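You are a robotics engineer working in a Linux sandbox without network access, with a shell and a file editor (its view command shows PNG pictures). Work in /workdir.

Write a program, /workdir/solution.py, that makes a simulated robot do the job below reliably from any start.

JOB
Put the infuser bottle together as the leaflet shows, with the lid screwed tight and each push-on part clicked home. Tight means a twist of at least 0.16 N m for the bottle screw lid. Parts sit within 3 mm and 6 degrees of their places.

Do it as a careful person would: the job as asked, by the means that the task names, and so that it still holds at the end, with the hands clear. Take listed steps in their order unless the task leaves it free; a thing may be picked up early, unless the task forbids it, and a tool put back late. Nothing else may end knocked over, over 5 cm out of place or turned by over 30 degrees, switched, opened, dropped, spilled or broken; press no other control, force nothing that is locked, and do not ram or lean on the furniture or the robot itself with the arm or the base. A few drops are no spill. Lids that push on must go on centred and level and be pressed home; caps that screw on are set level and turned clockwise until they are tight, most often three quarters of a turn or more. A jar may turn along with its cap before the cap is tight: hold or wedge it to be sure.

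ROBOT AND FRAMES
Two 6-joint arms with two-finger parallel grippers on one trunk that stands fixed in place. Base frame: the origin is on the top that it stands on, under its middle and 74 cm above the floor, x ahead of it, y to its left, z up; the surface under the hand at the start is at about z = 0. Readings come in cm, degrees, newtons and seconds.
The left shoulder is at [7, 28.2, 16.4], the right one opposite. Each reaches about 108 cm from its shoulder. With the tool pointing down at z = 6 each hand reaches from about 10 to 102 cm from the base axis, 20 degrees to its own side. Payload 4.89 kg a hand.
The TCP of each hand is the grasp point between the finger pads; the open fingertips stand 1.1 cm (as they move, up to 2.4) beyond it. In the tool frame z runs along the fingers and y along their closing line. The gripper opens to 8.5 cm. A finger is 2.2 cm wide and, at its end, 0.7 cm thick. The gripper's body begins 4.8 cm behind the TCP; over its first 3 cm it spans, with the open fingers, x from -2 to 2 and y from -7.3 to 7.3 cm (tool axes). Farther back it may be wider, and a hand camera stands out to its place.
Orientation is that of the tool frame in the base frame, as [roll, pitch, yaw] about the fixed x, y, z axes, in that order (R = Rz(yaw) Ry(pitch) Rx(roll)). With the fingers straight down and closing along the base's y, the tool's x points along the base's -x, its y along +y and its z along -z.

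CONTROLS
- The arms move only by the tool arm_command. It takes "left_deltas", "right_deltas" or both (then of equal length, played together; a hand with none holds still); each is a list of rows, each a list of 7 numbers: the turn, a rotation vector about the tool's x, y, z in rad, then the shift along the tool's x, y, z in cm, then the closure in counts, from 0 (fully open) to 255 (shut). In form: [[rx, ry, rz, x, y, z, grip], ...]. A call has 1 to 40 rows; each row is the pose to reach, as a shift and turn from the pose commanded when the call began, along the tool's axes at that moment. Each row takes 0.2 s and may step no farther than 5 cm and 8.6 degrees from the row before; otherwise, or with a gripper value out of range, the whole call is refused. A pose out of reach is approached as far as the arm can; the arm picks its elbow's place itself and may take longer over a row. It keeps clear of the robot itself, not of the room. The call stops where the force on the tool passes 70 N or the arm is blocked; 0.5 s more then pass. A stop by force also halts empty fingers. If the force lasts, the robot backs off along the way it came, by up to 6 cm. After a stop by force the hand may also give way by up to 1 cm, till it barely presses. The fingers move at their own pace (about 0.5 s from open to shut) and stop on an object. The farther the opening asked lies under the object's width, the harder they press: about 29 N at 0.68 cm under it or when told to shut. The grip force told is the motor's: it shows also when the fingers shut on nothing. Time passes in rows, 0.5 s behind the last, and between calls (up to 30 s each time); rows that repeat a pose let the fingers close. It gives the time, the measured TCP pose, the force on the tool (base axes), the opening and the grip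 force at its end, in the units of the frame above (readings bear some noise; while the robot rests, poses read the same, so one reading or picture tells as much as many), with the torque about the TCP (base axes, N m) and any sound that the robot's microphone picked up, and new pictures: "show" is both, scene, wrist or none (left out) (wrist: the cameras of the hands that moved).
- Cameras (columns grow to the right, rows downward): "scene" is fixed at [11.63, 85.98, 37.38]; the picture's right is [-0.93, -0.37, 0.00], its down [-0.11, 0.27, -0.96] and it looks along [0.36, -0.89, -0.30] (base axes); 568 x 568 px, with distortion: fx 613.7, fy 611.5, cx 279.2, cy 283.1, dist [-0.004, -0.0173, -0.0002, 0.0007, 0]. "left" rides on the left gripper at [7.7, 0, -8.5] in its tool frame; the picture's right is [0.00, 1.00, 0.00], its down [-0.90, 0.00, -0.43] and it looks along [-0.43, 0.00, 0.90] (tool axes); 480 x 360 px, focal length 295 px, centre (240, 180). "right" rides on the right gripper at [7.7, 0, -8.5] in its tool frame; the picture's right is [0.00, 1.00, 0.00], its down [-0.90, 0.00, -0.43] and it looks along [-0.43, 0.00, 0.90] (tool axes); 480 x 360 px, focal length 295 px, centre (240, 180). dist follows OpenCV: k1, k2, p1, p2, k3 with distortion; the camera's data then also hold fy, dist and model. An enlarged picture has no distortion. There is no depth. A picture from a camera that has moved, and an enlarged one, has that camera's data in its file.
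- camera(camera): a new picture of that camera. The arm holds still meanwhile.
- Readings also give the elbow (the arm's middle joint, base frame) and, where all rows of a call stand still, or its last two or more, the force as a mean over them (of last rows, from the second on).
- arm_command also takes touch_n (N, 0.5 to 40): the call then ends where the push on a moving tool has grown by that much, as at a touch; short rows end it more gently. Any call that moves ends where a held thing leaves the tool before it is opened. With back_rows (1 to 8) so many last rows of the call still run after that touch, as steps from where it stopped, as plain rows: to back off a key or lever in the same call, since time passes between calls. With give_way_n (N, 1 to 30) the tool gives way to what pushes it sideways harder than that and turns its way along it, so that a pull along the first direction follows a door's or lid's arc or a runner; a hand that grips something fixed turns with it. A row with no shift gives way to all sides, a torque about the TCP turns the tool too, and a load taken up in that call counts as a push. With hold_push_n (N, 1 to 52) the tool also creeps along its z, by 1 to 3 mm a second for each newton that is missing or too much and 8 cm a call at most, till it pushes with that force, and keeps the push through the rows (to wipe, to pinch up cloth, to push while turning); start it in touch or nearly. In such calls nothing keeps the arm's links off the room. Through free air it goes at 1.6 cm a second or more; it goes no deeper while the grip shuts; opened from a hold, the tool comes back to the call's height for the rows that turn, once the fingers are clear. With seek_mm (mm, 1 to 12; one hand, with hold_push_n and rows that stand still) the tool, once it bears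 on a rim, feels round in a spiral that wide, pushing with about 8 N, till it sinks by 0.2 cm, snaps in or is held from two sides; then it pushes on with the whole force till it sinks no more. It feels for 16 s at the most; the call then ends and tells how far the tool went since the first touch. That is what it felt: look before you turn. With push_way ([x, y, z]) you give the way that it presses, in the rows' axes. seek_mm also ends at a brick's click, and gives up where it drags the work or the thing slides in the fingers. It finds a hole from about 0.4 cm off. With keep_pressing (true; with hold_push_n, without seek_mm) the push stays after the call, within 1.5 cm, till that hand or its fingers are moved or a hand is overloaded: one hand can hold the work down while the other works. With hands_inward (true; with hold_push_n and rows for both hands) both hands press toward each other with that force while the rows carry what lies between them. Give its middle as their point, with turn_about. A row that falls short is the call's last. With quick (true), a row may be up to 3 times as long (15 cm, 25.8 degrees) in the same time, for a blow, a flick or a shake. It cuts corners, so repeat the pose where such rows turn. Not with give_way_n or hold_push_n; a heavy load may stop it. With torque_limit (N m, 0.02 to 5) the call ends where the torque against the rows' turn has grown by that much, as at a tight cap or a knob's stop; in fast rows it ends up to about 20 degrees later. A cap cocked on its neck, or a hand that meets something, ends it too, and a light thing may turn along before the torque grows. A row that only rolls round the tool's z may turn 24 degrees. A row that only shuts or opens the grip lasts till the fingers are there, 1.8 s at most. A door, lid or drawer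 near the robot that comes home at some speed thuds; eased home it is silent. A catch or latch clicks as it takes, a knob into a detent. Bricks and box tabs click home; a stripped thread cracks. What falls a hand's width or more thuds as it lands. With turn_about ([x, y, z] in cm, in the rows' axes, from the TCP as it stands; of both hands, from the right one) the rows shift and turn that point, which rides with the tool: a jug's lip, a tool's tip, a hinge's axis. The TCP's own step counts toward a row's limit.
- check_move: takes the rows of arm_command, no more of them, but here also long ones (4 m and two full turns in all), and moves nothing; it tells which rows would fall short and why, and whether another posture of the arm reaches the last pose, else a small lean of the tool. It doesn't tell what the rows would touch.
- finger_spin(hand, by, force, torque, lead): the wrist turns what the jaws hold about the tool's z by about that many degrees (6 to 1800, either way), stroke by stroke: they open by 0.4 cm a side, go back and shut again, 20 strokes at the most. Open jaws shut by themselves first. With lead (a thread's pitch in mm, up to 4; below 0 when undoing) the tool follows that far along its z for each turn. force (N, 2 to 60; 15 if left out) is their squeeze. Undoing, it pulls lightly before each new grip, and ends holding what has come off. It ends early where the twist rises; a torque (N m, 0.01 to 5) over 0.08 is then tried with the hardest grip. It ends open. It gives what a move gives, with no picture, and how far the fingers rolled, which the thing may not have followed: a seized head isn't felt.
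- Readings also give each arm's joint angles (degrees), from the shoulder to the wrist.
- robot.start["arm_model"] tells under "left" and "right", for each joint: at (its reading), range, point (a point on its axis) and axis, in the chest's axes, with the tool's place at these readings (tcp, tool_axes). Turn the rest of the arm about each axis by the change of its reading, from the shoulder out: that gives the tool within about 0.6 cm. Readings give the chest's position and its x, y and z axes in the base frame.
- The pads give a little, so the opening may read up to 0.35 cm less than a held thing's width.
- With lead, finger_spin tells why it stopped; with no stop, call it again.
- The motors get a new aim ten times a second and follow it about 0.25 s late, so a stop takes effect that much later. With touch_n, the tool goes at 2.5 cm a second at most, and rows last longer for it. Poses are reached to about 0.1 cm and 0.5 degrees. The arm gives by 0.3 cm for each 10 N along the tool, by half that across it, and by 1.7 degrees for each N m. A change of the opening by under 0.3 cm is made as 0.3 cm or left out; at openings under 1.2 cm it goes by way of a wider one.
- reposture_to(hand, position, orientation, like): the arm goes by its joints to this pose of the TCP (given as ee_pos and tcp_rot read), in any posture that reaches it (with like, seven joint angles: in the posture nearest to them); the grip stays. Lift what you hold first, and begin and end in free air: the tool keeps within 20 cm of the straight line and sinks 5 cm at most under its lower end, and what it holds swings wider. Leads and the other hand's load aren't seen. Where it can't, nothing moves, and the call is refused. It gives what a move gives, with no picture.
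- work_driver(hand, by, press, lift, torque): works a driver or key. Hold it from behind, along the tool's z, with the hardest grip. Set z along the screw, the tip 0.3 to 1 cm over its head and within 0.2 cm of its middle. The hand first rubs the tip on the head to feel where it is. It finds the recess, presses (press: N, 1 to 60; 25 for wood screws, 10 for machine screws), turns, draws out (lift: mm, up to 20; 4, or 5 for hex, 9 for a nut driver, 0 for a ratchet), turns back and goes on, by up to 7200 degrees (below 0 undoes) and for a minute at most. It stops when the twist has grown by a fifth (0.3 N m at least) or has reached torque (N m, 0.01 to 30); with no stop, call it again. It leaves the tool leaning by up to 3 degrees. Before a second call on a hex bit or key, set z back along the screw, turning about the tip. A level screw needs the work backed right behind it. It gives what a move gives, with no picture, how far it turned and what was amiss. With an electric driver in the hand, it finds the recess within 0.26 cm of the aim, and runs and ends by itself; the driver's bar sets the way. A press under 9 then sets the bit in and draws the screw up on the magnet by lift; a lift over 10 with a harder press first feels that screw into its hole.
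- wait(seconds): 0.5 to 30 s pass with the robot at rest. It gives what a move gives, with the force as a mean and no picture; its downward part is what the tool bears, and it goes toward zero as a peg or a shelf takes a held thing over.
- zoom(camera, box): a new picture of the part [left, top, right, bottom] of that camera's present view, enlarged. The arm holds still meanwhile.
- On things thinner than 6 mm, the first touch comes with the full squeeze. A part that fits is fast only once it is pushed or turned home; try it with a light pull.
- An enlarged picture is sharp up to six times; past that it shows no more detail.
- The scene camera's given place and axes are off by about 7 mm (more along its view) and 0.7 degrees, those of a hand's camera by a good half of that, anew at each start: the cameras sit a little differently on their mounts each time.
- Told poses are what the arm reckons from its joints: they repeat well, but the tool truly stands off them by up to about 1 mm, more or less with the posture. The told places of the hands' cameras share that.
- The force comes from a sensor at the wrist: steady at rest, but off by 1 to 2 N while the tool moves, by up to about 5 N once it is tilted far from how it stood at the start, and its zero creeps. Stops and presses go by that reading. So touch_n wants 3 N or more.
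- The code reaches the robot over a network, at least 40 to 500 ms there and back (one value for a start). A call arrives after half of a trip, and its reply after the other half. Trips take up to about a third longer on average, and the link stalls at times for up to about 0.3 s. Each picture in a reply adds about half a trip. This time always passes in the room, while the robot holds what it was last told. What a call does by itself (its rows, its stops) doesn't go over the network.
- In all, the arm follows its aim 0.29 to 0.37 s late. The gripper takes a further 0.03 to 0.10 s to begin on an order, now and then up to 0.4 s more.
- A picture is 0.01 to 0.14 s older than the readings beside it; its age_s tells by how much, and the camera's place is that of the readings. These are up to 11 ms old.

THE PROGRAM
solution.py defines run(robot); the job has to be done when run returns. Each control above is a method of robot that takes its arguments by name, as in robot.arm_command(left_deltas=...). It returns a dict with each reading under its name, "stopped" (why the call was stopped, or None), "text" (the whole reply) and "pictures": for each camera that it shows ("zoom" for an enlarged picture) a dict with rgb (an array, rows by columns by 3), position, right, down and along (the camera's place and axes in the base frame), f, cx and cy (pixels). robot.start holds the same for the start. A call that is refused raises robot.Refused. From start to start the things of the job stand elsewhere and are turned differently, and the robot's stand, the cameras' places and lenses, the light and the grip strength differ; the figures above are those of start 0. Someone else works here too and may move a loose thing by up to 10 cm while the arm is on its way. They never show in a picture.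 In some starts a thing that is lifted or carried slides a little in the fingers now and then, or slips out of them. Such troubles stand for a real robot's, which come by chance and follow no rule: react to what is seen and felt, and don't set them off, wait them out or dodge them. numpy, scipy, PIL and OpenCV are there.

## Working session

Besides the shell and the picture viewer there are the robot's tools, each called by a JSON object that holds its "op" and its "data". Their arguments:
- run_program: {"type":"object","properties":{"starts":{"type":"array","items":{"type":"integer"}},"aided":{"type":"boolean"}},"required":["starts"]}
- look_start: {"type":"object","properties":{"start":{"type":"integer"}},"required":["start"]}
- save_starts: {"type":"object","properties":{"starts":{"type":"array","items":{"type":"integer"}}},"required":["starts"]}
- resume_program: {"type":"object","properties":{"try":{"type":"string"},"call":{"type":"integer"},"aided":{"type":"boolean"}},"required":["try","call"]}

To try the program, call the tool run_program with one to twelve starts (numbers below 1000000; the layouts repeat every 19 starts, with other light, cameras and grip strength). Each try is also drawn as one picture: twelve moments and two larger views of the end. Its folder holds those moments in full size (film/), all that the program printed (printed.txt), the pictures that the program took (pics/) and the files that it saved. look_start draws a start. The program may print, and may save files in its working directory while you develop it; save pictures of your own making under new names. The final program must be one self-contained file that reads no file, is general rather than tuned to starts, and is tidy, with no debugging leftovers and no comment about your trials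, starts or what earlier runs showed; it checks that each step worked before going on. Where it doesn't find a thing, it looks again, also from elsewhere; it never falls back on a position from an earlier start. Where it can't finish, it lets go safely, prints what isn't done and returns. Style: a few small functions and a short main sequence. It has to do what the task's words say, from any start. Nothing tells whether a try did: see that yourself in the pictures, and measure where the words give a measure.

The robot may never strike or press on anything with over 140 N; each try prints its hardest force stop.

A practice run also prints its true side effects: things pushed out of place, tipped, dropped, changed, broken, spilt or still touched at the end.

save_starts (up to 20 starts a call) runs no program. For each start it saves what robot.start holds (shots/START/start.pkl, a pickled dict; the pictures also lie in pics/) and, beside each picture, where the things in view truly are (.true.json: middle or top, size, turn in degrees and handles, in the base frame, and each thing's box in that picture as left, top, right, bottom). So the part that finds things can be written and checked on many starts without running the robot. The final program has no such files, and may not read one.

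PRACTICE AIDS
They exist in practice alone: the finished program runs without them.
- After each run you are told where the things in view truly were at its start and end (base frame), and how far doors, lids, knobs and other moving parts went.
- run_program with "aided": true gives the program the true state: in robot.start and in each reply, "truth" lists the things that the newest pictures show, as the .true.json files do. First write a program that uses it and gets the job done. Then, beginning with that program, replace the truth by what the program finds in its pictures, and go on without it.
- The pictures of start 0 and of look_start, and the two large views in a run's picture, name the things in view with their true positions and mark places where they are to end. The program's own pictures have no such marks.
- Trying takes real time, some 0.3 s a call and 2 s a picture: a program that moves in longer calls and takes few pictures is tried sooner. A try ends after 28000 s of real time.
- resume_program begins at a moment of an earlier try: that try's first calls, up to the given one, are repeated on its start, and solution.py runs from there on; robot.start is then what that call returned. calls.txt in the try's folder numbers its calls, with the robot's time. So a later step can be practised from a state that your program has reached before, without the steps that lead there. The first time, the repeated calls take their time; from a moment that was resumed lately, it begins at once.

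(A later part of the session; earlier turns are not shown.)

```bash
cd /workdir && wc -l src/*.py dev/*.py && cat src/1_kit.py
```

```text
  138 src/1_kit.py
  201 src/2_sight.py
   93 src/3_find.py
  150 src/4_arm.py
   93 src/5_bench.py
  410 src/6_steps.py
   11 dev/build.py
   40 dev/collect.py
    7 dev/grid.py
  105 dev/hooks.py
   29 dev/kin.py
   98 dev/lib0.py
   17 dev/mont.py
   45 dev/off.py
   24 dev/profile.py
   58 dev/profile2.py
   10 dev/show.py
    5 dev/sub.py
 1534 total
"""Assembles the infuser bottle. Lengths are in cm, angles in degrees, forces in N."""
from itertools import product

import cv2
import numpy as np
from scipy.optimize import least_squares
from scipy.spatial import ConvexHull
from scipy.spatial.distance import cdist
from scipy.spatial.transform import Rotation

UP = np.array([0.0, 0.0, 1.0])
BOARD_TOP = 0.9


class Trouble(Exception):
    """A step did not work out."""


def unit(v):
    return v / np.linalg.norm(v, axis=-1, keepdims=True)


def turn(vector):
    return cv2.Rodrigues(np.array(vector, float))[0]


def rotation_vector(R):
    return Rotation.from_matrix(R).as_rotvec()


def angle(a, b):
    return np.degrees(np.arccos(np.clip(a @ b, -1, 1)))


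def swing(a, b):
    """The shortest rotation that takes direction a to direction b."""
    normal = np.cross(a, b) + [1e-9, 0, 0]
    return turn(unit(normal) * np.radians(angle(a, b)))


def heading(yaw, tilt=90.0):
    yaw, tilt = np.radians([yaw, tilt])
    return np.array([np.cos(yaw) * np.sin(tilt), np.sin(yaw) * np.sin(tilt), np.cos(tilt)])


def pointing(yaw, lean=0.0, roll=0.0):
    """Tool axes with the fingers down, then leaning toward the direction yaw."""
    return Rotation.from_euler('ZYZ', [yaw, 180 - lean, roll], degrees=True).as_matrix()


class Pose:
    """Where a round part is: its middle and the direction from its foot to its top."""

    def __init__(self, middle, axis=UP):
        self.middle, self.axis = np.array(middle, float), unit(np.array(axis, float))
        self.frame = swing(UP, self.axis)
        self.tilt = angle(UP, self.axis)

    def moved(self, R, shift):
        return Pose(R @ self.middle + shift, R @ self.axis)


class Part:
    """A solid of revolution, given by its cross-section as (radius, height) corners."""

    def __init__(self, name, colour, *corners):
        self.name, self.colour = name, colour
        self.radius, self.height = np.max(corners, axis=0)
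        self.section = np.array(corners, float) - [0, self.height / 2]
        self.size = np.hypot(self.radius, self.height / 2)
        self.solid = np.zeros((int(self.height * 50) + 4, int(self.radius * 50) + 3), np.uint8)
        cv2.fillPoly(self.solid, [np.int32(np.round(np.array(corners) * 50 + [0, 1]))], 1)
        self.solid = cv2.erode(self.solid, np.ones((3, 3)))
        self.sides = list(zip(self.section, np.roll(self.section, -1, axis=0)))
        self.grain = self.size / 24
        self.skin = np.vstack([circle(r, z, self.grain)[0] for a, b in self.sides
                               for r, z in np.linspace(a, b, int(np.linalg.norm(b - a) / self.grain) + 2)])
        self.pose = None

    def rests(self):
        """The ways it can lie on a flat top, as (tilt, height of its middle)."""
        outline = np.vstack([self.section, self.section * [-1, 1]])
        hull = ConvexHull(outline)
        return sorted((np.degrees(np.arccos(-nz)), -offset) for (nr, nz, offset), ends
                      in zip(hull.equations, outline[hull.simplices])
                      if nr > -1e-6 and np.ptp(ends, axis=0).max() > max(0.45, self.height / 4))

    def contains(self, points):
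        local = (points - self.pose.middle) @ self.pose.frame
        r, z = np.hypot(local[..., 0], local[..., 1]), local[..., 2] + self.height / 2
        rows, columns = self.solid.shape
        return self.solid[np.clip(z * 50 + 1.5, 0, rows - 1).astype(int),
                          np.minimum(r * 50 + 0.5, columns - 1).astype(int)] > 0

    def distance(self, points):
        """How far the points are from the cylinder that encloses the part."""
        local = (points - self.pose.middle) @ self.pose.frame
        return outside(np.hypot(local[:, 0], local[:, 1]) - self.radius, np.abs(local[:, 2]) - self.height / 2)

    def at(self, height, pose=None):
        """The point of its axis that lies so far from its foot."""
        pose = pose or self.pose
        return pose.middle + pose.axis * (height - self.height / 2)


def circle(radius, z, spacing):
    """Points round the z axis, and their outward directions."""
    a = np.linspace(0, 2 * np.pi, int(2 * np.pi * radius / spacing) + 1, endpoint=False)
    outward = np.column_stack([np.cos(a), np.sin(a), 0 * a])
    return outward * radius + UP * z, outward


def outside(*gaps):
    """Distance from a box-like solid, given how far a point lies beyond each of its faces."""
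    gaps = np.array(gaps)
    return np.linalg.norm(np.maximum(gaps, 0), axis=0) + np.minimum(gaps.max(axis=0), 0)


BOOT = Part('boot', 'purple', (0, 0), (2.9, 0), (2.98, .1), (2.98, 2.36), (2.78, 2.36), (2.62, 2.22), (2.62, .4),
            (0, .4))
BODY = Part('body', 'pink', (0, 0), (2.5, 0), (2.6, .1), (2.6, 12.72), (2.18, 12.72), (2.18, 15), (1.97, 15),
            (1.97, 12.5), (2.33, 12.5), (2.33, .4), (0, .4))
SLEEVE = Part('sleeve', 'green', (2.65, 0), (2.96, 0), (2.96, 4.96), (2.65, 4.96))
LOOP = Part('carry loop', 'purple', (2.29, 0), (2.8, 0), (2.8, .6), (2.39, .6), (2.29, .5))
BASKET = Part('basket', 'green', (0, 0), (1.7, 0), (1.8, .15), (1.8, 8.48), (2.2, 8.48), (2.2, 8.76), (1.83, 8.76),
              (1.83, 9.7), (1.65, 9.7), (1.54, 9.58), (1.54, .43), (0, .43))
STICK = Part('ice stick', 'blue', (0, 0), (1, 0), (1.1, .15), (1.1, 7.68), (.88, 7.68), (.79, 7.6), (.79, 7.02),
             (0, 7.02))
STOPPER = Part('stopper', 'white', (0, 0), (.62, 0), (.73, .1), (.73, .56), (1.1, .56), (1.1, .79), (.6, .79),
               (.6, 1.88), (.5, 1.99), (0, 1.99))
STRAINER = Part('strainer', 'orange', (1.25, 0), (1.45, 0), (1.45, .56), (1.85, .56), (1.85, .76), (.5, .76),
                (.5, 1.61), (.4, 1.71), (0, 1.71), (0, .5), (1.25, .5))
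RING = Part('seal ring', 'white', (1.89, 0), (2.22, 0), (2.22, .47), (1.97, .47), (1.89, .4))
LID = Part('lid', 'purple', (2.3, 0), (2.76, 0), (2.76, 4.69), (.7, 4.69), (.58, 4.58), (.58, 4.03), (2.3, 4.03))
SPOUT = Part('spout', 'white', (.34, 0), (.55, 0), (.55, .64), (1.15, .64), (1.15, .86), (.72, .86), (.72, 2.62),
             (.66, 2.69), (.34, 2.69))
CAP = Part('cap', 'green', (.75, 0), (1.15, 0), (1.15, 2.07), (.95, 2.28), (0, 2.28), (0, 1.8), (.75, 1.8))
PARTS = [BOOT, BODY, SLEEVE, LOOP, BASKET, STICK, STOPPER, STRAINER, RING, LID, SPOUT, CAP]
```

```bash
cd /workdir && cat src/2_sight.py src/3_find.py
```

```text
# ---------------------------------------------------------------- seeing

HUES = {'green': (60, 150), 'blue': (185, 235), 'purple': (250, 300), 'orange': (5, 34), 'wood': (15, 50)}


class View:
    """A picture from a hand's camera, with the hand as it stood."""

    def __init__(self, arm, picture):
        self.arm, self.p, self.R, self.width = arm, arm.p, arm.R, arm.width
        self.f, self.centre = picture['f'], np.array([picture['cx'], picture['cy']]) - 0.5
        self.log = np.log(cv2.GaussianBlur(np.float32(picture['rgb']), (0, 0), 0.7) + 8)
        chroma = self.log - self.log[..., 1:2]
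        grey = (np.abs(chroma).max(axis=2) < 0.25) & (self.log[..., 1] > 4.2)
        if grey.mean() > 0.1:
            self.log -= np.median(chroma[grey], axis=0)
        self.masks = {}

    @property
    def eye(self):
        return self.p + self.R @ self.arm.eye

    def project(self, points):
        local = (points - self.eye) @ self.R @ self.arm.lens
        return self.centre + self.f * local[..., :2] / np.maximum(local[..., 2:], 0.1)

    def scale(self, point):
        """Pixels to the centimetre at that point."""
        return self.f / max((point - self.eye) @ self.R @ self.arm.lens[:, 2], 1)

    def ground(self, pixel, z):
        """The point at height z that the pixel shows."""
        ray = self.R @ self.arm.lens @ [*(pixel - self.centre), self.f]
        return self.eye + ray * (z - self.eye[2]) / min(ray[2], -1e-3)

    def shows(self, points):
        """Which points lie within the picture and not behind the fingers."""
        pixels = self.project(points)
        within = ((pixels > 1) & (pixels < np.array(self.log.shape[1::-1]) - 2)).all(axis=1)
        local = (points - self.p) @ self.R
        ray = self.arm.eye - local
        share = (np.linspace(-1.2, 1.2, 7)[:, None] - local[:, 0]) / ray[:, 0]
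        _, y, z = (local + share[..., None] * ray).T
        back, out = fingertip(self.width) - z, np.abs(y) - self.width / 2
        finger = (back > -0.08) & (out > -0.08) & (out < np.interp(back, [0.3, 0.6, 3, 5], [0.8, 1.5, 1.6, 4]))
        return within & ~(((finger | (z < -4.5) & (np.abs(y) < 7)) & (share.T > 0) & (share.T < 1)).any(axis=1))

    def mask(self, colour):
        """The pixels that have this colour."""
        if colour not in self.masks:
            red, green, blue = cv2.split(self.log)
            hue, strength, _ = cv2.split(cv2.cvtColor(np.exp(self.log) / 255, cv2.COLOR_RGB2HSV))
            if colour == 'pink':
                found = ((red + blue) / 2 - green > 0.045) & (strength < 0.4) & (green > 3.9)
            elif colour == 'grey':
                found = (strength < 0.2) & (green > 3.7)
            elif colour == 'white':
                small = cv2.resize(np.uint8(self.log * 40), None, fx=60 / self.f, fy=60 / self.f)
                around = cv2.resize(cv2.medianBlur(small, 13), green.shape[::-1]) / 40
                found = (strength < 0.25) & (blue - around[..., 2] > 0.14)
            else:
                low, high = HUES[colour]
                found = (hue > low) & (hue < high) & (strength > (0.68 if colour == 'orange' else 0.3))
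            self.masks[colour] = np.float32(found)
        return self.masks[colour]


def fingertip(width):
    """How far the fingertips stand beyond the TCP at this opening."""
    return np.sqrt(5.715 ** 2 - (width / 2 - 0.6) ** 2) - 3.265


def sample(image, pixels):
    return cv2.remap(image, np.float32(pixels), None, cv2.INTER_LINEAR, borderMode=cv2.BORDER_REPLICATE)


def hidden(points, eye, part):
    """Which points the part hides from the eye."""
    rays = unit(eye - points)
    nearest = ((part.pose.middle - points) * rays).sum(axis=1)
    miss = np.linalg.norm(points + rays * nearest[:, None] - part.pose.middle, axis=1)
    result = (miss < part.size) & (nearest > -part.size)
    steps = np.maximum(nearest[result, None] + np.arange(-part.size, part.size, 0.1), 0.05)
    result[result] = part.contains(points[result, None] + rays[result, None] * steps[..., None]).any(axis=1)
    return result


def edges(part, view):
    """Points on the edges and outlines of the part that the view shows, their directions and weights."""
    eye = (view.eye - part.pose.middle) @ part.pose.frame
    normals = unit(np.array([[b[1] - a[1], a[0] - b[0]] for a, b in part.sides]))
    pieces = []
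    for (a, b), normal, before in zip(part.sides, normals, np.roll(normals, 1, axis=0)):
        if a[0] > 0:
            points, outward = circle(*a, part.grain)
            facing = sum(((outward * n[0] + UP * n[1]) * (eye - points)).sum(axis=1) > 0 for n in (normal, before))
            pieces.append((points, np.cross(UP, outward), np.array([0, 1, 0.4])[facing]))
        cosine = (normal @ a - normal[1] * eye[2]) / max(normal[0] * np.hypot(*eye[:2]), 1e-6)
        if normal[0] > 0.1 and abs(cosine) < 1:
            line = np.linspace(a, b, int(np.linalg.norm(b - a) / part.grain) + 3)[1:-1]
            for side in (-1, 1):
                outward = heading(np.degrees(np.arctan2(eye[1], eye[0]) + side * np.arccos(cosine)))
                plane = np.array([outward, UP])
                pieces.append((line @ plane, np.tile(unit(b - a) @ plane, (len(line), 1)), np.ones(len(line))))
    points, tangents, weights = (np.concatenate(column) for column in zip(*pieces))
    points, tangents = points @ part.pose.frame.T + part.pose.middle, tangents @ part.pose.frame.T
    keep = (weights > 0) & view.shows(points)
    for other in PARTS:
        if other.pose and (other is part or other is not BODY):
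            keep[keep] = ~hidden(points[keep], view.eye, other)
    return points[keep], tangents[keep], weights[keep]


def evidence(part, view, reach):
    """Across each expected edge: how much the picture looks like one, and how a pose change moves it."""
    points, tangents, weights = edges(part, view)
    if len(points) < 20:
        return None
    scale = view.scale(part.pose.middle)
    pixels = view.project(points)
    along = unit(view.project(points + 0.01 * tangents) - pixels)
    across = along[:, ::-1] * [-1, 1]
    gradient = np.stack([((view.project(points + 0.01 * e) - pixels) * across).sum(axis=1) * 100 / scale
                         for e in np.eye(3)], axis=1)
    motion = np.hstack([gradient, np.cross(points - part.pose.middle, gradient)])
    step = reach / 30 * scale
    spots = pixels[:, None] + across[:, None] * np.arange(-30, 31)[:, None] * step
    blur = max(0.8, step)
    image, offset = cv2.GaussianBlur(view.log, (0, 0), blur), across[:, None] * blur * 1.5
    contrast = np.linalg.norm(sample(image, spots + offset) - sample(image, spots - offset), axis=2)
    strength = contrast ** 2 / (contrast ** 2 + 0.12 ** 2)
    peaks = contrast >= cv2.dilate(contrast, np.ones((1, 2 * int(blur / step) + 1)))
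    if part.colour != 'pink':
        mask = view.mask('grey' if part.colour == 'white' else part.colour)
        strength *= np.maximum(sample(mask, spots + offset * 1.5), sample(mask, spots - offset * 1.5))
    return strength * peaks, motion, weights / weights.sum(), np.full(len(points), 1 / scale)


def fit(part, views, doubt):
    """Moves the part's pose onto the edges in the views and returns the share of them that is found.

    The rows of doubt are the shifts and turns (rad) by which the pose may be off.
    """
    doubt = np.array(doubt, float)
    start, change = part.pose, np.zeros(len(doubt))
    spread = np.linalg.norm(doubt * np.repeat([1, part.size], 3), axis=1).max()
    draws = np.random.default_rng(0).normal(size=(900, len(doubt)))
    draws[0] = 0
    for share in (1, 0.5, 0.2, 0.08, 0):
        reach = max(2.5 * spread * share, 0.25)
        tables = [table for table in (evidence(part, view, reach) for view in views) if table]
        if not tables:
            part.pose = start
            return 0.0
        peaks, motion, weights, pixel = (np.concatenate(column) for column in zip(*tables))
        motion, offsets = motion @ doubt.T, np.linspace(-reach, reach, 61)
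        step = np.zeros(len(doubt))
        if spread * share > 0.03:
            near = cv2.GaussianBlur(peaks, (15, 1), 2.5)[::3]
            columns = np.clip(draws * share @ motion[::3].T / reach * 30 + 30.5, 0, 60).astype(int)
            votes = np.minimum(near[np.arange(len(near)), columns], 0.16) @ weights[::3]
            step = draws[np.argmax(votes * (1 - 0.01 * ((change + draws * share) ** 2).sum(axis=1)))] * share
        for width in np.geomspace(reach / 8, reach / 16, 6):
            width = np.maximum(width, 0.8 * pixel)[:, None]
            match = peaks * np.exp(-0.5 * ((offsets - (motion @ step)[:, None]) / width) ** 2)
            found = match.max(axis=1)
            target = match @ offsets / (match.sum(axis=1) + 1e-9)
            weighted = motion.T * weights * found * 10 / width[:, 0] ** 2
            step = np.linalg.solve(weighted @ motion + np.eye(len(doubt)), weighted @ target - change)
        change += step
        part.pose = Pose(start.middle + change @ doubt[:, :3], turn(change @ doubt[:, 3:]) @ start.axis)
    return found @ weights / len(tables)


def loosely(side, height, tilt):
    """Doubt about a pose: to the sides, in height and in its direction."""
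    return np.diag([side, side, height, *np.radians([tilt] * 3)])


def fit_mount(arm, views):
    """Finds how the camera sits on the hand from views of the boot on the board; tells whether they agree."""
    guess, sightings = BOOT.pose, []
    for view in views:
        BOOT.pose = guess
        if fit(BOOT, [view], loosely(0.5, 0.5, 0)) > 0.3:
            sightings.append((view, (BOOT.pose.middle - view.eye) @ view.R @ arm.lens))

    def misses(x):
        middle, result = np.array([*x[6:], BOARD_TOP + BOOT.height / 2]), [x[:3] / 0.4, x[3:6] / 0.01]
        for view, seen in sightings:
            miss = ((middle - view.p) @ view.R - arm.eye - x[:3]) @ arm.lens @ turn(x[3:6]) - seen
            result.append((miss - 0.75 * unit(seen) * (miss @ unit(seen))) / 0.025)
        return np.concatenate(result)

    best = least_squares(misses, [0] * 6 + [*guess.middle[:2]], loss='soft_l1', x_scale='jac')
    BOOT.pose = Pose([*best.x[6:], BOARD_TOP + BOOT.height / 2])
    arm.eye, arm.lens = arm.eye + best.x[:3], arm.lens @ turn(best.x[3:6])
    return len(sightings) >= 4 and np.abs(best.fun).max() < 5



def likeness(part, pose, view, reach):
    """How well the part's colour fills its outline and stops there, at the best place within reach of the pose."""
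    cell = view.scale(pose.middle) * part.grain * 1.1
    centre, half, margin = view.project(pose.middle), 32, int(reach / part.grain / 1.1)
    dots = np.round((view.project(part.skin @ pose.frame.T + pose.middle) - centre) / cell).astype(int)
    shape = np.zeros((2 * half + 1, 2 * half + 1), np.float32)
    shape[tuple(np.clip(dots + half, 0, 2 * half).T[::-1])] = 1
    rim = cv2.dilate(shape, np.ones((2 * max(2, int(0.3 / part.grain)) + 1,) * 2)) - shape
    steps = np.arange(-half - margin, half + margin + 1) * cell
    patch = cv2.remap(view.mask(part.colour), *np.float32(np.meshgrid(steps + centre[0], steps + centre[1])),
                      cv2.INTER_LINEAR)
    scores = cv2.matchTemplate(patch, shape / shape.sum() - rim / rim.sum(), cv2.TM_CCORR)
    _, score, _, spot = cv2.minMaxLoc(scores)
    return score, Pose(view.ground(centre + (np.array(spot) - margin) * cell, pose.middle[2]), pose.axis)


def guesses(part, views, rests, top):
    """Resting poses in which the part would explain a patch of its colour, the likeliest first."""
    found = []
    for view in views:
        _, _, stats, centres = cv2.connectedComponentsWithStats(np.uint8(view.mask(part.colour)))
        for (*_, width, height, area), centre in zip(stats[1:], centres[1:]):
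            spot = view.ground(centre, part.height / 2 + BOARD_TOP)
            scale = view.scale(spot)
            extent = max(width, height) / scale
            if area / scale ** 2 < 0.5 * part.radius * part.height or not part.size < extent < 6 * part.size + 8:
                continue
            if not top.could_hold(spot):
                continue
            for tilt, rise in rests:
                middle = view.ground(centre, top.height(spot) + rise)
                yaws = range(0, 360, 15 if part.size > 4 else 30) if 1 < tilt < 179 else [0]
                tries = [likeness(part, Pose(middle, heading(yaw, tilt)), view, 0.5 + max(extent / 2 - part.radius, 0))
                         for yaw in yaws]
                found += sorted(tries, key=lambda t: -t[0])[:4]
    distinct = []
    for score, pose in sorted(found, key=lambda t: -t[0]):
        if score > 0.3 and not any(np.linalg.norm(pose.middle - other.middle) < 1 and angle(pose.axis, other.axis) < 25
                                   for other in distinct):
            distinct.append(pose)
    return distinct


def recognise(part, views, rests, top):
    """Gives the part the pose that explains the views best, and returns how well it does."""
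    best = 0.0, None
    for part.pose in guesses(part, views, rests, top)[:8]:
        showing = [view for view in views if view.shows(part.skin[::99] @ part.pose.frame.T + part.pose.middle).mean() > 0.8]
        taken = [other for other in PARTS if other is not part and other.pose and other.colour == part.colour]
        if showing and not any(other.distance(part.pose.middle[None])[0] < 0 for other in taken):
            score = fit(part, showing, loosely(0.4, 0.4, 7 if 1 < part.pose.tilt < 179 else 3))
            score *= np.mean([likeness(part, part.pose, view, 0.3)[0] for view in showing])
            best = max(best, (score, part.pose), key=lambda t: t[0])
    part.pose = best[1]
    return best[0]


class Worktop:
    """The board, the low fittings on it, and the leaflet, tumblers and wall round it."""

    def __init__(self, views):
        x, y = np.meshgrid(np.arange(6, 62, 0.25), np.arange(-60, 60, 0.25), indexing='ij')
        points = np.column_stack([x.ravel(), y.ravel(), np.full(x.size, BOARD_TOP)])
        seen, grey, wood = np.zeros((3, *x.shape))
        for view in views:
            shown, pixels = view.shows(points).reshape(x.shape), view.project(points).reshape(*x.shape, 2)
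            seen += shown
            grey += shown * sample(view.mask('grey'), pixels)
            wood += shown * sample(view.mask('wood'), pixels)
        plain = np.float32((grey - wood) / np.maximum(seen, 1))
        sums = cv2.boxFilter(plain, -1, (305, 121), borderType=cv2.BORDER_CONSTANT)
        self.centre = points[np.argmax(sums), :2]
        self.fittings = points[(wood > 0.45 * seen).ravel() & (self.beyond(points) < -1)]

    def beyond(self, points):
        """How far the points lie outside the board's outline."""
        return outside(*(np.abs(points[..., :2] - self.centre) - [15, 38]).T)

    def height(self, point):
        return BOARD_TOP if self.beyond(point) < 0 else 0.0

    def distance(self, points):
        """How far the points are above the top, and how far from the leaflet, the tumblers and the wall."""
        ahead, aside, z = points[:, 0] - self.centre[0], np.abs(points[:, 1] - self.centre[1]), points[:, 2]
        leaflet = outside((17.6 - ahead) * 0.83 + z * 0.56, aside - 27, z - 26.5)
        tumblers = outside(17 - ahead, 42 - aside, z - 9.5)
        return np.minimum(z, outside(self.beyond(points), z - BOARD_TOP)), np.min([leaflet, tumblers, 37 - ahead], axis=0)

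    def could_hold(self, point):
        ahead, aside = point[0] - self.centre[0], abs(point[1] - self.centre[1])
        return point[0] > 0 and ahead < 36 and aside < 65 and (ahead < 17.6 or 21 < aside < 43)
```

```bash
cd /workdir && cat src/4_arm.py src/5_bench.py
```

```text
# ---------------------------------------------------------------- moving

JOINTS = [0, 1, 3, 4, 5, 6]


def hand_balls(width):
    """Balls (x, y, z, radius) in the tool's frame that make up the hand at this opening."""
    tip, half = fingertip(width), width / 2
    side = [(x, half + 0.35, tip - 0.35, 0.35) for x in (-0.75, 0, 0.75)]
    side += [(x, half + 0.65, tip - back, 0.75) for x in (-0.4, 0.4) for back in (1.3, 2.3, 3.3)]
    side += [(0, half + 1.2, tip - 4.3, 1.4), (0, half + 2.3, tip - 5.2, 1.4), (0, 1.8, -7, 2),
             (0, 4.2 + half / 2, -5.4 - half / 5, 1.5), (0, 5.2 + half / 5, -6.4 - half / 2, 1.6),
             (7.75, 1.1, -10.15, 2.3), (5, 0, -11.5, 2), (-4.1, 0.8, -10.3, 2.1)]
    return np.vstack([side, np.multiply(side, [1, -1, 1, 1]), [(0, 0, z, 3.9) for z in range(-9, -24, -3)]])


class Arm:
    """An arm with its gripper and camera, and the part that it holds."""

    def __init__(self, robot, side):
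        start, model = robot.start, robot.start['arm_model'][side]
        chest, origin = np.array(start['chest axes']), start['chest position']
        self.robot, self.side, self.sign = robot, side, 1 if side == 'left' else -1
        self.zero, self.limits, points, axes = (np.array(model[k])[JOINTS] for k in ('at', 'range', 'point', 'axis'))
        self.points, self.axes = points @ chest + origin, unit(axes @ chest)
        self.tcp, self.tool = model['tcp'] @ chest + origin, (model['tool_axes'] @ chest).T
        self.limits[[2, 4], 0] = 10
        self.load, self.held, self.clicks = None, None, 0
        self.read(start)
        camera = start['pictures'][side]
        self.opening, self.f, self.eye = self.width, camera['f'], (camera['position'] - self.p) @ self.R
        self.lens = self.R.T @ np.column_stack([camera[key] for key in ('right', 'down', 'along')])

    def read(self, reply):
        self.p, self.joints, self.width, self.moment = (
            np.array(reply[f'{self.side}_{key}']) for key in ('ee_pos', 'joint angles', 'width', 'moment'))
        self.R = Rotation.from_euler('xyz', reply[f'{self.side}_tcp_rot'], degrees=True).as_matrix()
        self.joints, self.stopped = self.joints[JOINTS], reply['stopped']
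        self.clicks += 'snap' in str(reply.get('heard'))
        if self.load:
            self.load.pose = self.held.moved(self.R, self.p)

    def hold(self, part):
        """Notes that the part, where it is now, moves with the hand."""
        self.load, self.held = part, part.pose.moved(self.R.T, -self.p @ self.R)

    def forward(self, joints):
        """The tool's pose, and the joints' points and axes, at these joint angles."""
        R, shift, points, axes = np.eye(3), np.zeros(3), [], []
        for point, axis, change in zip(self.points, self.axes, np.radians(joints - self.zero)):
            points.append(R @ point + shift)
            axes.append(R @ axis)
            R = R @ turn(axis * change)
            shift = points[-1] - R @ point
        return R @ self.tcp + shift, R @ self.tool, np.array(points), np.array(axes)

    def inverse(self, p, R):
        """The joint angles for this pose of the tool, or None."""
        x, y, _ = p - 24 * R[:, 2] - self.points[0]
        joints = np.array([-np.degrees(np.arctan2(y, x)) - 20 * self.sign, 0, 100, 100, 90, 0])
        for _ in range(30):
            now, axes_now, points, axes = self.forward(joints)
            error = np.r_[(p - now) / 30, rotation_vector(R @ axes_now.T)]
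            if np.abs(error).max() < 1e-3:
                joints[5] = (joints[5] + 180) % 360 - 180
                return joints if (np.abs(joints - self.limits.mean(axis=1)) < np.ptp(self.limits, axis=1) / 2 - 2).all() else None
            jacobian = np.hstack([np.cross(axes, now - points) / 30, axes])
            change = np.linalg.solve(jacobian @ jacobian.T + 1e-4 * np.eye(6), jacobian @ error)
            joints += np.degrees(change) * min(1, 0.6 / np.abs(change).max())
        return None

    def hand(self, p, R, width):
        """The balls of the hand and the points of its load, with the tool in this pose."""
        balls = hand_balls(width)
        if self.load:
            skin = self.load.skin[::37] @ self.held.frame.T + self.held.middle
            balls = np.vstack([balls, np.pad(skin, ((0, 0), (0, 1)))])
        return np.column_stack([balls[:, :3] @ R.T + p, balls[:, 3]])

    def balls(self, joints, width):
        """The balls of the hand, its load and the arm's links at these joint angles."""
        p, R, points, _ = self.forward(joints)
        bends = [points[1], points[2] + points[1] - points[0], *points[2:]]
        links = np.vstack([np.linspace(a, b, int(np.linalg.norm(b - a) / 5) + 2) for a, b in zip(bends, bends[1:])])
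        return np.vstack([self.hand(p, R, width), np.pad(links, ((0, 0), (0, 1)), constant_values=5.5)])

    def rows(self, poses):
        grip = int(np.clip(round(255 * (1 - self.opening / 8.5)), 0, 255))
        rows, last = [], np.zeros(3)
        for p, R in poses:
            short = rotation_vector(self.R.T @ R)
            last = min(short, short - 2 * np.pi * unit(short + 1e-9), key=lambda v: np.linalg.norm(v - last))
            rows.append([*last.tolist(), *((p - self.p) @ self.R).tolist(), grip])
        return {f'{self.side}_deltas': rows}

    def allows(self, poses):
        """Whether the robot can take the tool through these poses."""
        reply = self.robot.check_move(**self.rows(poses[::-1][::len(poses) // 20 + 1][::-1]))
        return not reply.get(f'{self.side} hand would fall short')

    def follow(self, poses, **options):
        """Takes the tool through the poses; tells why, if it was stopped on the way."""
        for first in range(0, len(poses), 40):
            self.read(self.robot.arm_command(**self.rows(poses[first:first + 40]), **options))
            if self.stopped:
                break
        return self.stopped

    def line(self, p, R, step=3.0):
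        shift, rotation = p - self.p, rotation_vector(R @ self.R.T)
        count = int(max(np.linalg.norm(shift) / step, np.degrees(np.linalg.norm(rotation)) / 7)) + 1
        return [(self.p + shift * k, turn(rotation * k) @ self.R) for k in np.linspace(0, 1, count + 1)[1:]]

    def go(self, p, R):
        """Moves straight to the pose and settles exactly there."""
        for _ in range(3):
            self.follow(self.line(p, R) + [(p, R)])
            if np.linalg.norm(self.p - p) < 0.04:
                return
        if np.linalg.norm(self.p - p) > 0.5:
            raise Trouble(f'the {self.side} arm was held up: {self.stopped}')

    def feel(self, p, step):
        """Moves toward the point until the tool touches something; tells by how much it fell short."""
        self.follow(self.line(p, self.R, step), touch_n=4)
        return np.linalg.norm(p - self.p)

    def back_off(self, distance):
        self.go(self.p - self.R[:, 2] * distance, self.R)

    def stay(self, rows, **options):
        self.follow([(self.p, self.R)] * rows, **options)

    def grip(self, *openings):
        for self.opening in openings:
            self.stay(3)

    def view(self, point=None, size=0.0):
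        """A picture from this hand's camera: all of it, or enlarged to show so much round the point."""
        centre, half = np.array([240, 180]), 180
        if size:
            seen = ((point - self.p) @ self.R - self.eye) @ self.lens
            half = np.clip(self.f * size / max(seen[2], 1), 30, 180)
            centre = centre + self.f * seen[:2] / max(seen[2], 1)
        size = np.array([half * 8 / 3, half * 2])
        corner = np.clip(centre - size / 2, 0, [480, 360] - size)
        reply = self.robot.zoom(camera=self.side, box=[int(v) for v in (*corner, *corner + size)])
        return View(self, reply['pictures']['zoom'])


class Bench:
    """Both arms, what stands round them, and the parts that are on the bottle so far."""

    def __init__(self, robot):
        self.arms, self.top, self.bottle = [Arm(robot, 'left'), Arm(robot, 'right')], None, [BOOT]
        self.random = np.random.default_rng(0)

    def other(self, arm):
        return self.arms[arm is self.arms[0]]

    def clearance(self, arm, joints, width, ignore=()):
        """The room that the arm has at these joint angles. The fingertips and the load may come close to the top.

        Parts to ignore may be touched by the fingers; an arm to ignore will be out of the way.
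        """
        if joints is None:
            return -np.inf
        balls, other = arm.balls(joints, width), self.other(arm)
        points, radii, others = balls[:, :3], balls[:, 3], other.balls(other.joints, other.width)
        gaps = [(cdist(points, others[:, :3]) - others[:, 3]).min(axis=1) + 99 * (other in ignore)]
        gaps += [part.distance(points) + 99 * (part in ignore) * (radii < 1.6)
                 for part in PARTS if part.pose and part is not arm.load]
        if self.top:
            below, around = self.top.distance(points)
            gaps += [around, radii + (below - radii) * np.where(radii < 1, 10, 1)]
        return (np.min(gaps, axis=0) - radii).min()

    def route(self, arm, p, R):
        """Poses that lead to this one well clear of everything, or None."""
        ends, last, width = [(arm.p, arm.R), (p, R)], arm.inverse(p, R), max(arm.width, arm.opening)
        needed = min(1.7, *(self.clearance(arm, joints, width) for joints in (arm.joints, last))) - 0.2
        if last is None:
            return None
        lowest = [(arm.hand(*end, width) @ [0, 0, 1, -1]).min() for end in ends]
        for height in (0, 12, 17, 22, 27, 33)[int(np.linalg.norm(p - arm.p) > 12):]:
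            raised = [arm.inverse(q + UP * (height - z), S) for (q, S), z in zip(ends, lowest) if z < height]
            if any(joints is None for joints in raised):
                continue
            stops, path = [arm.joints, *raised, last], []
            for a, b in zip(stops, stops[1:]):
                places = [arm.forward(joints)[0] for joints in np.linspace(a, b, 9)]
                length = max(8 * np.linalg.norm(np.diff(places, axis=0), axis=1).max() / 4, np.abs(b - a).max() / 6)
                turned = np.degrees(np.linalg.norm((b - a) @ arm.forward((a + b) / 2)[3] * np.pi / 180))
                path += list(np.linspace(a, b, int(max(length, turned / 6)) + 2)[1:])
            if all(self.clearance(arm, joints, width) > needed for joints in path):
                poses = [arm.forward(joints)[:2] for joints in path[:-1]] + [(p, R)]
                if arm.allows(poses):
                    return poses
        return None

    def travel(self, arm, p, R):
        """Takes the tool to the pose if there is a clear way; tells whether there was."""
        for _ in range(3):
            poses = self.route(arm, p, R)
            if poses is None:
                return False
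            if not arm.follow(poses + [(p, R)]):
                return True
            if arm.load:
                check_load(arm)
        raise Trouble(f'the {arm.side} arm was held up: {arm.stopped}')

    def park(self, arm):
        places = [np.array([x, y * arm.sign, z]) for x, y, z in ((44, 42, 30), (40, 36, 34), (46, 48, 38))]
        if np.linalg.norm(arm.p - places[0]) > 2 and not any(self.travel(arm, p, pointing(0)) for p in places):
            raise Trouble(f'the {arm.side} arm has no clear way back')

    def look(self, arm, point, R, direction, distance, size=0.0):
        """A view of the point from so far, along a direction in the tool's frame; None if the hand can't go there."""
        p = point - R @ (unit(np.array(direction, float)) * distance + arm.eye)
        if self.clearance(arm, arm.inverse(p, R), arm.opening) > 1.5 and self.travel(arm, p, R):
            return arm.view(point, size)
        return None

    def survey(self, stations):
        """Wide views from both hands, at stations (x, y toward the hand's side, lean)."""
        views = []
        for arm in self.arms:
            self.park(self.other(arm))
            arm.grip(8.5)
            views += [arm.view() for x, y, lean in stations
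                      if self.travel(arm, np.array([x, y * arm.sign, 33]), pointing(0, lean))]
        self.park(arm)
        return views

    def calibrate(self, arm):
        self.park(self.other(arm))
        views = [self.look(arm, BOOT.pose.middle, pointing(yaw * arm.sign), [-back, side, 1], distance, 4.5)
                 for yaw, back, side, distance in ((-100, .2, .35, 22), (-100, .6, -.35, 36), (0, .2, 0, 38),
                                                   (0, .6, 0, 24), (50, .2, -.35, 22), (50, .6, .25, 25))]
        return [fit_mount(arm, [view for view in views if view]) for _ in range(3)][-1]
```

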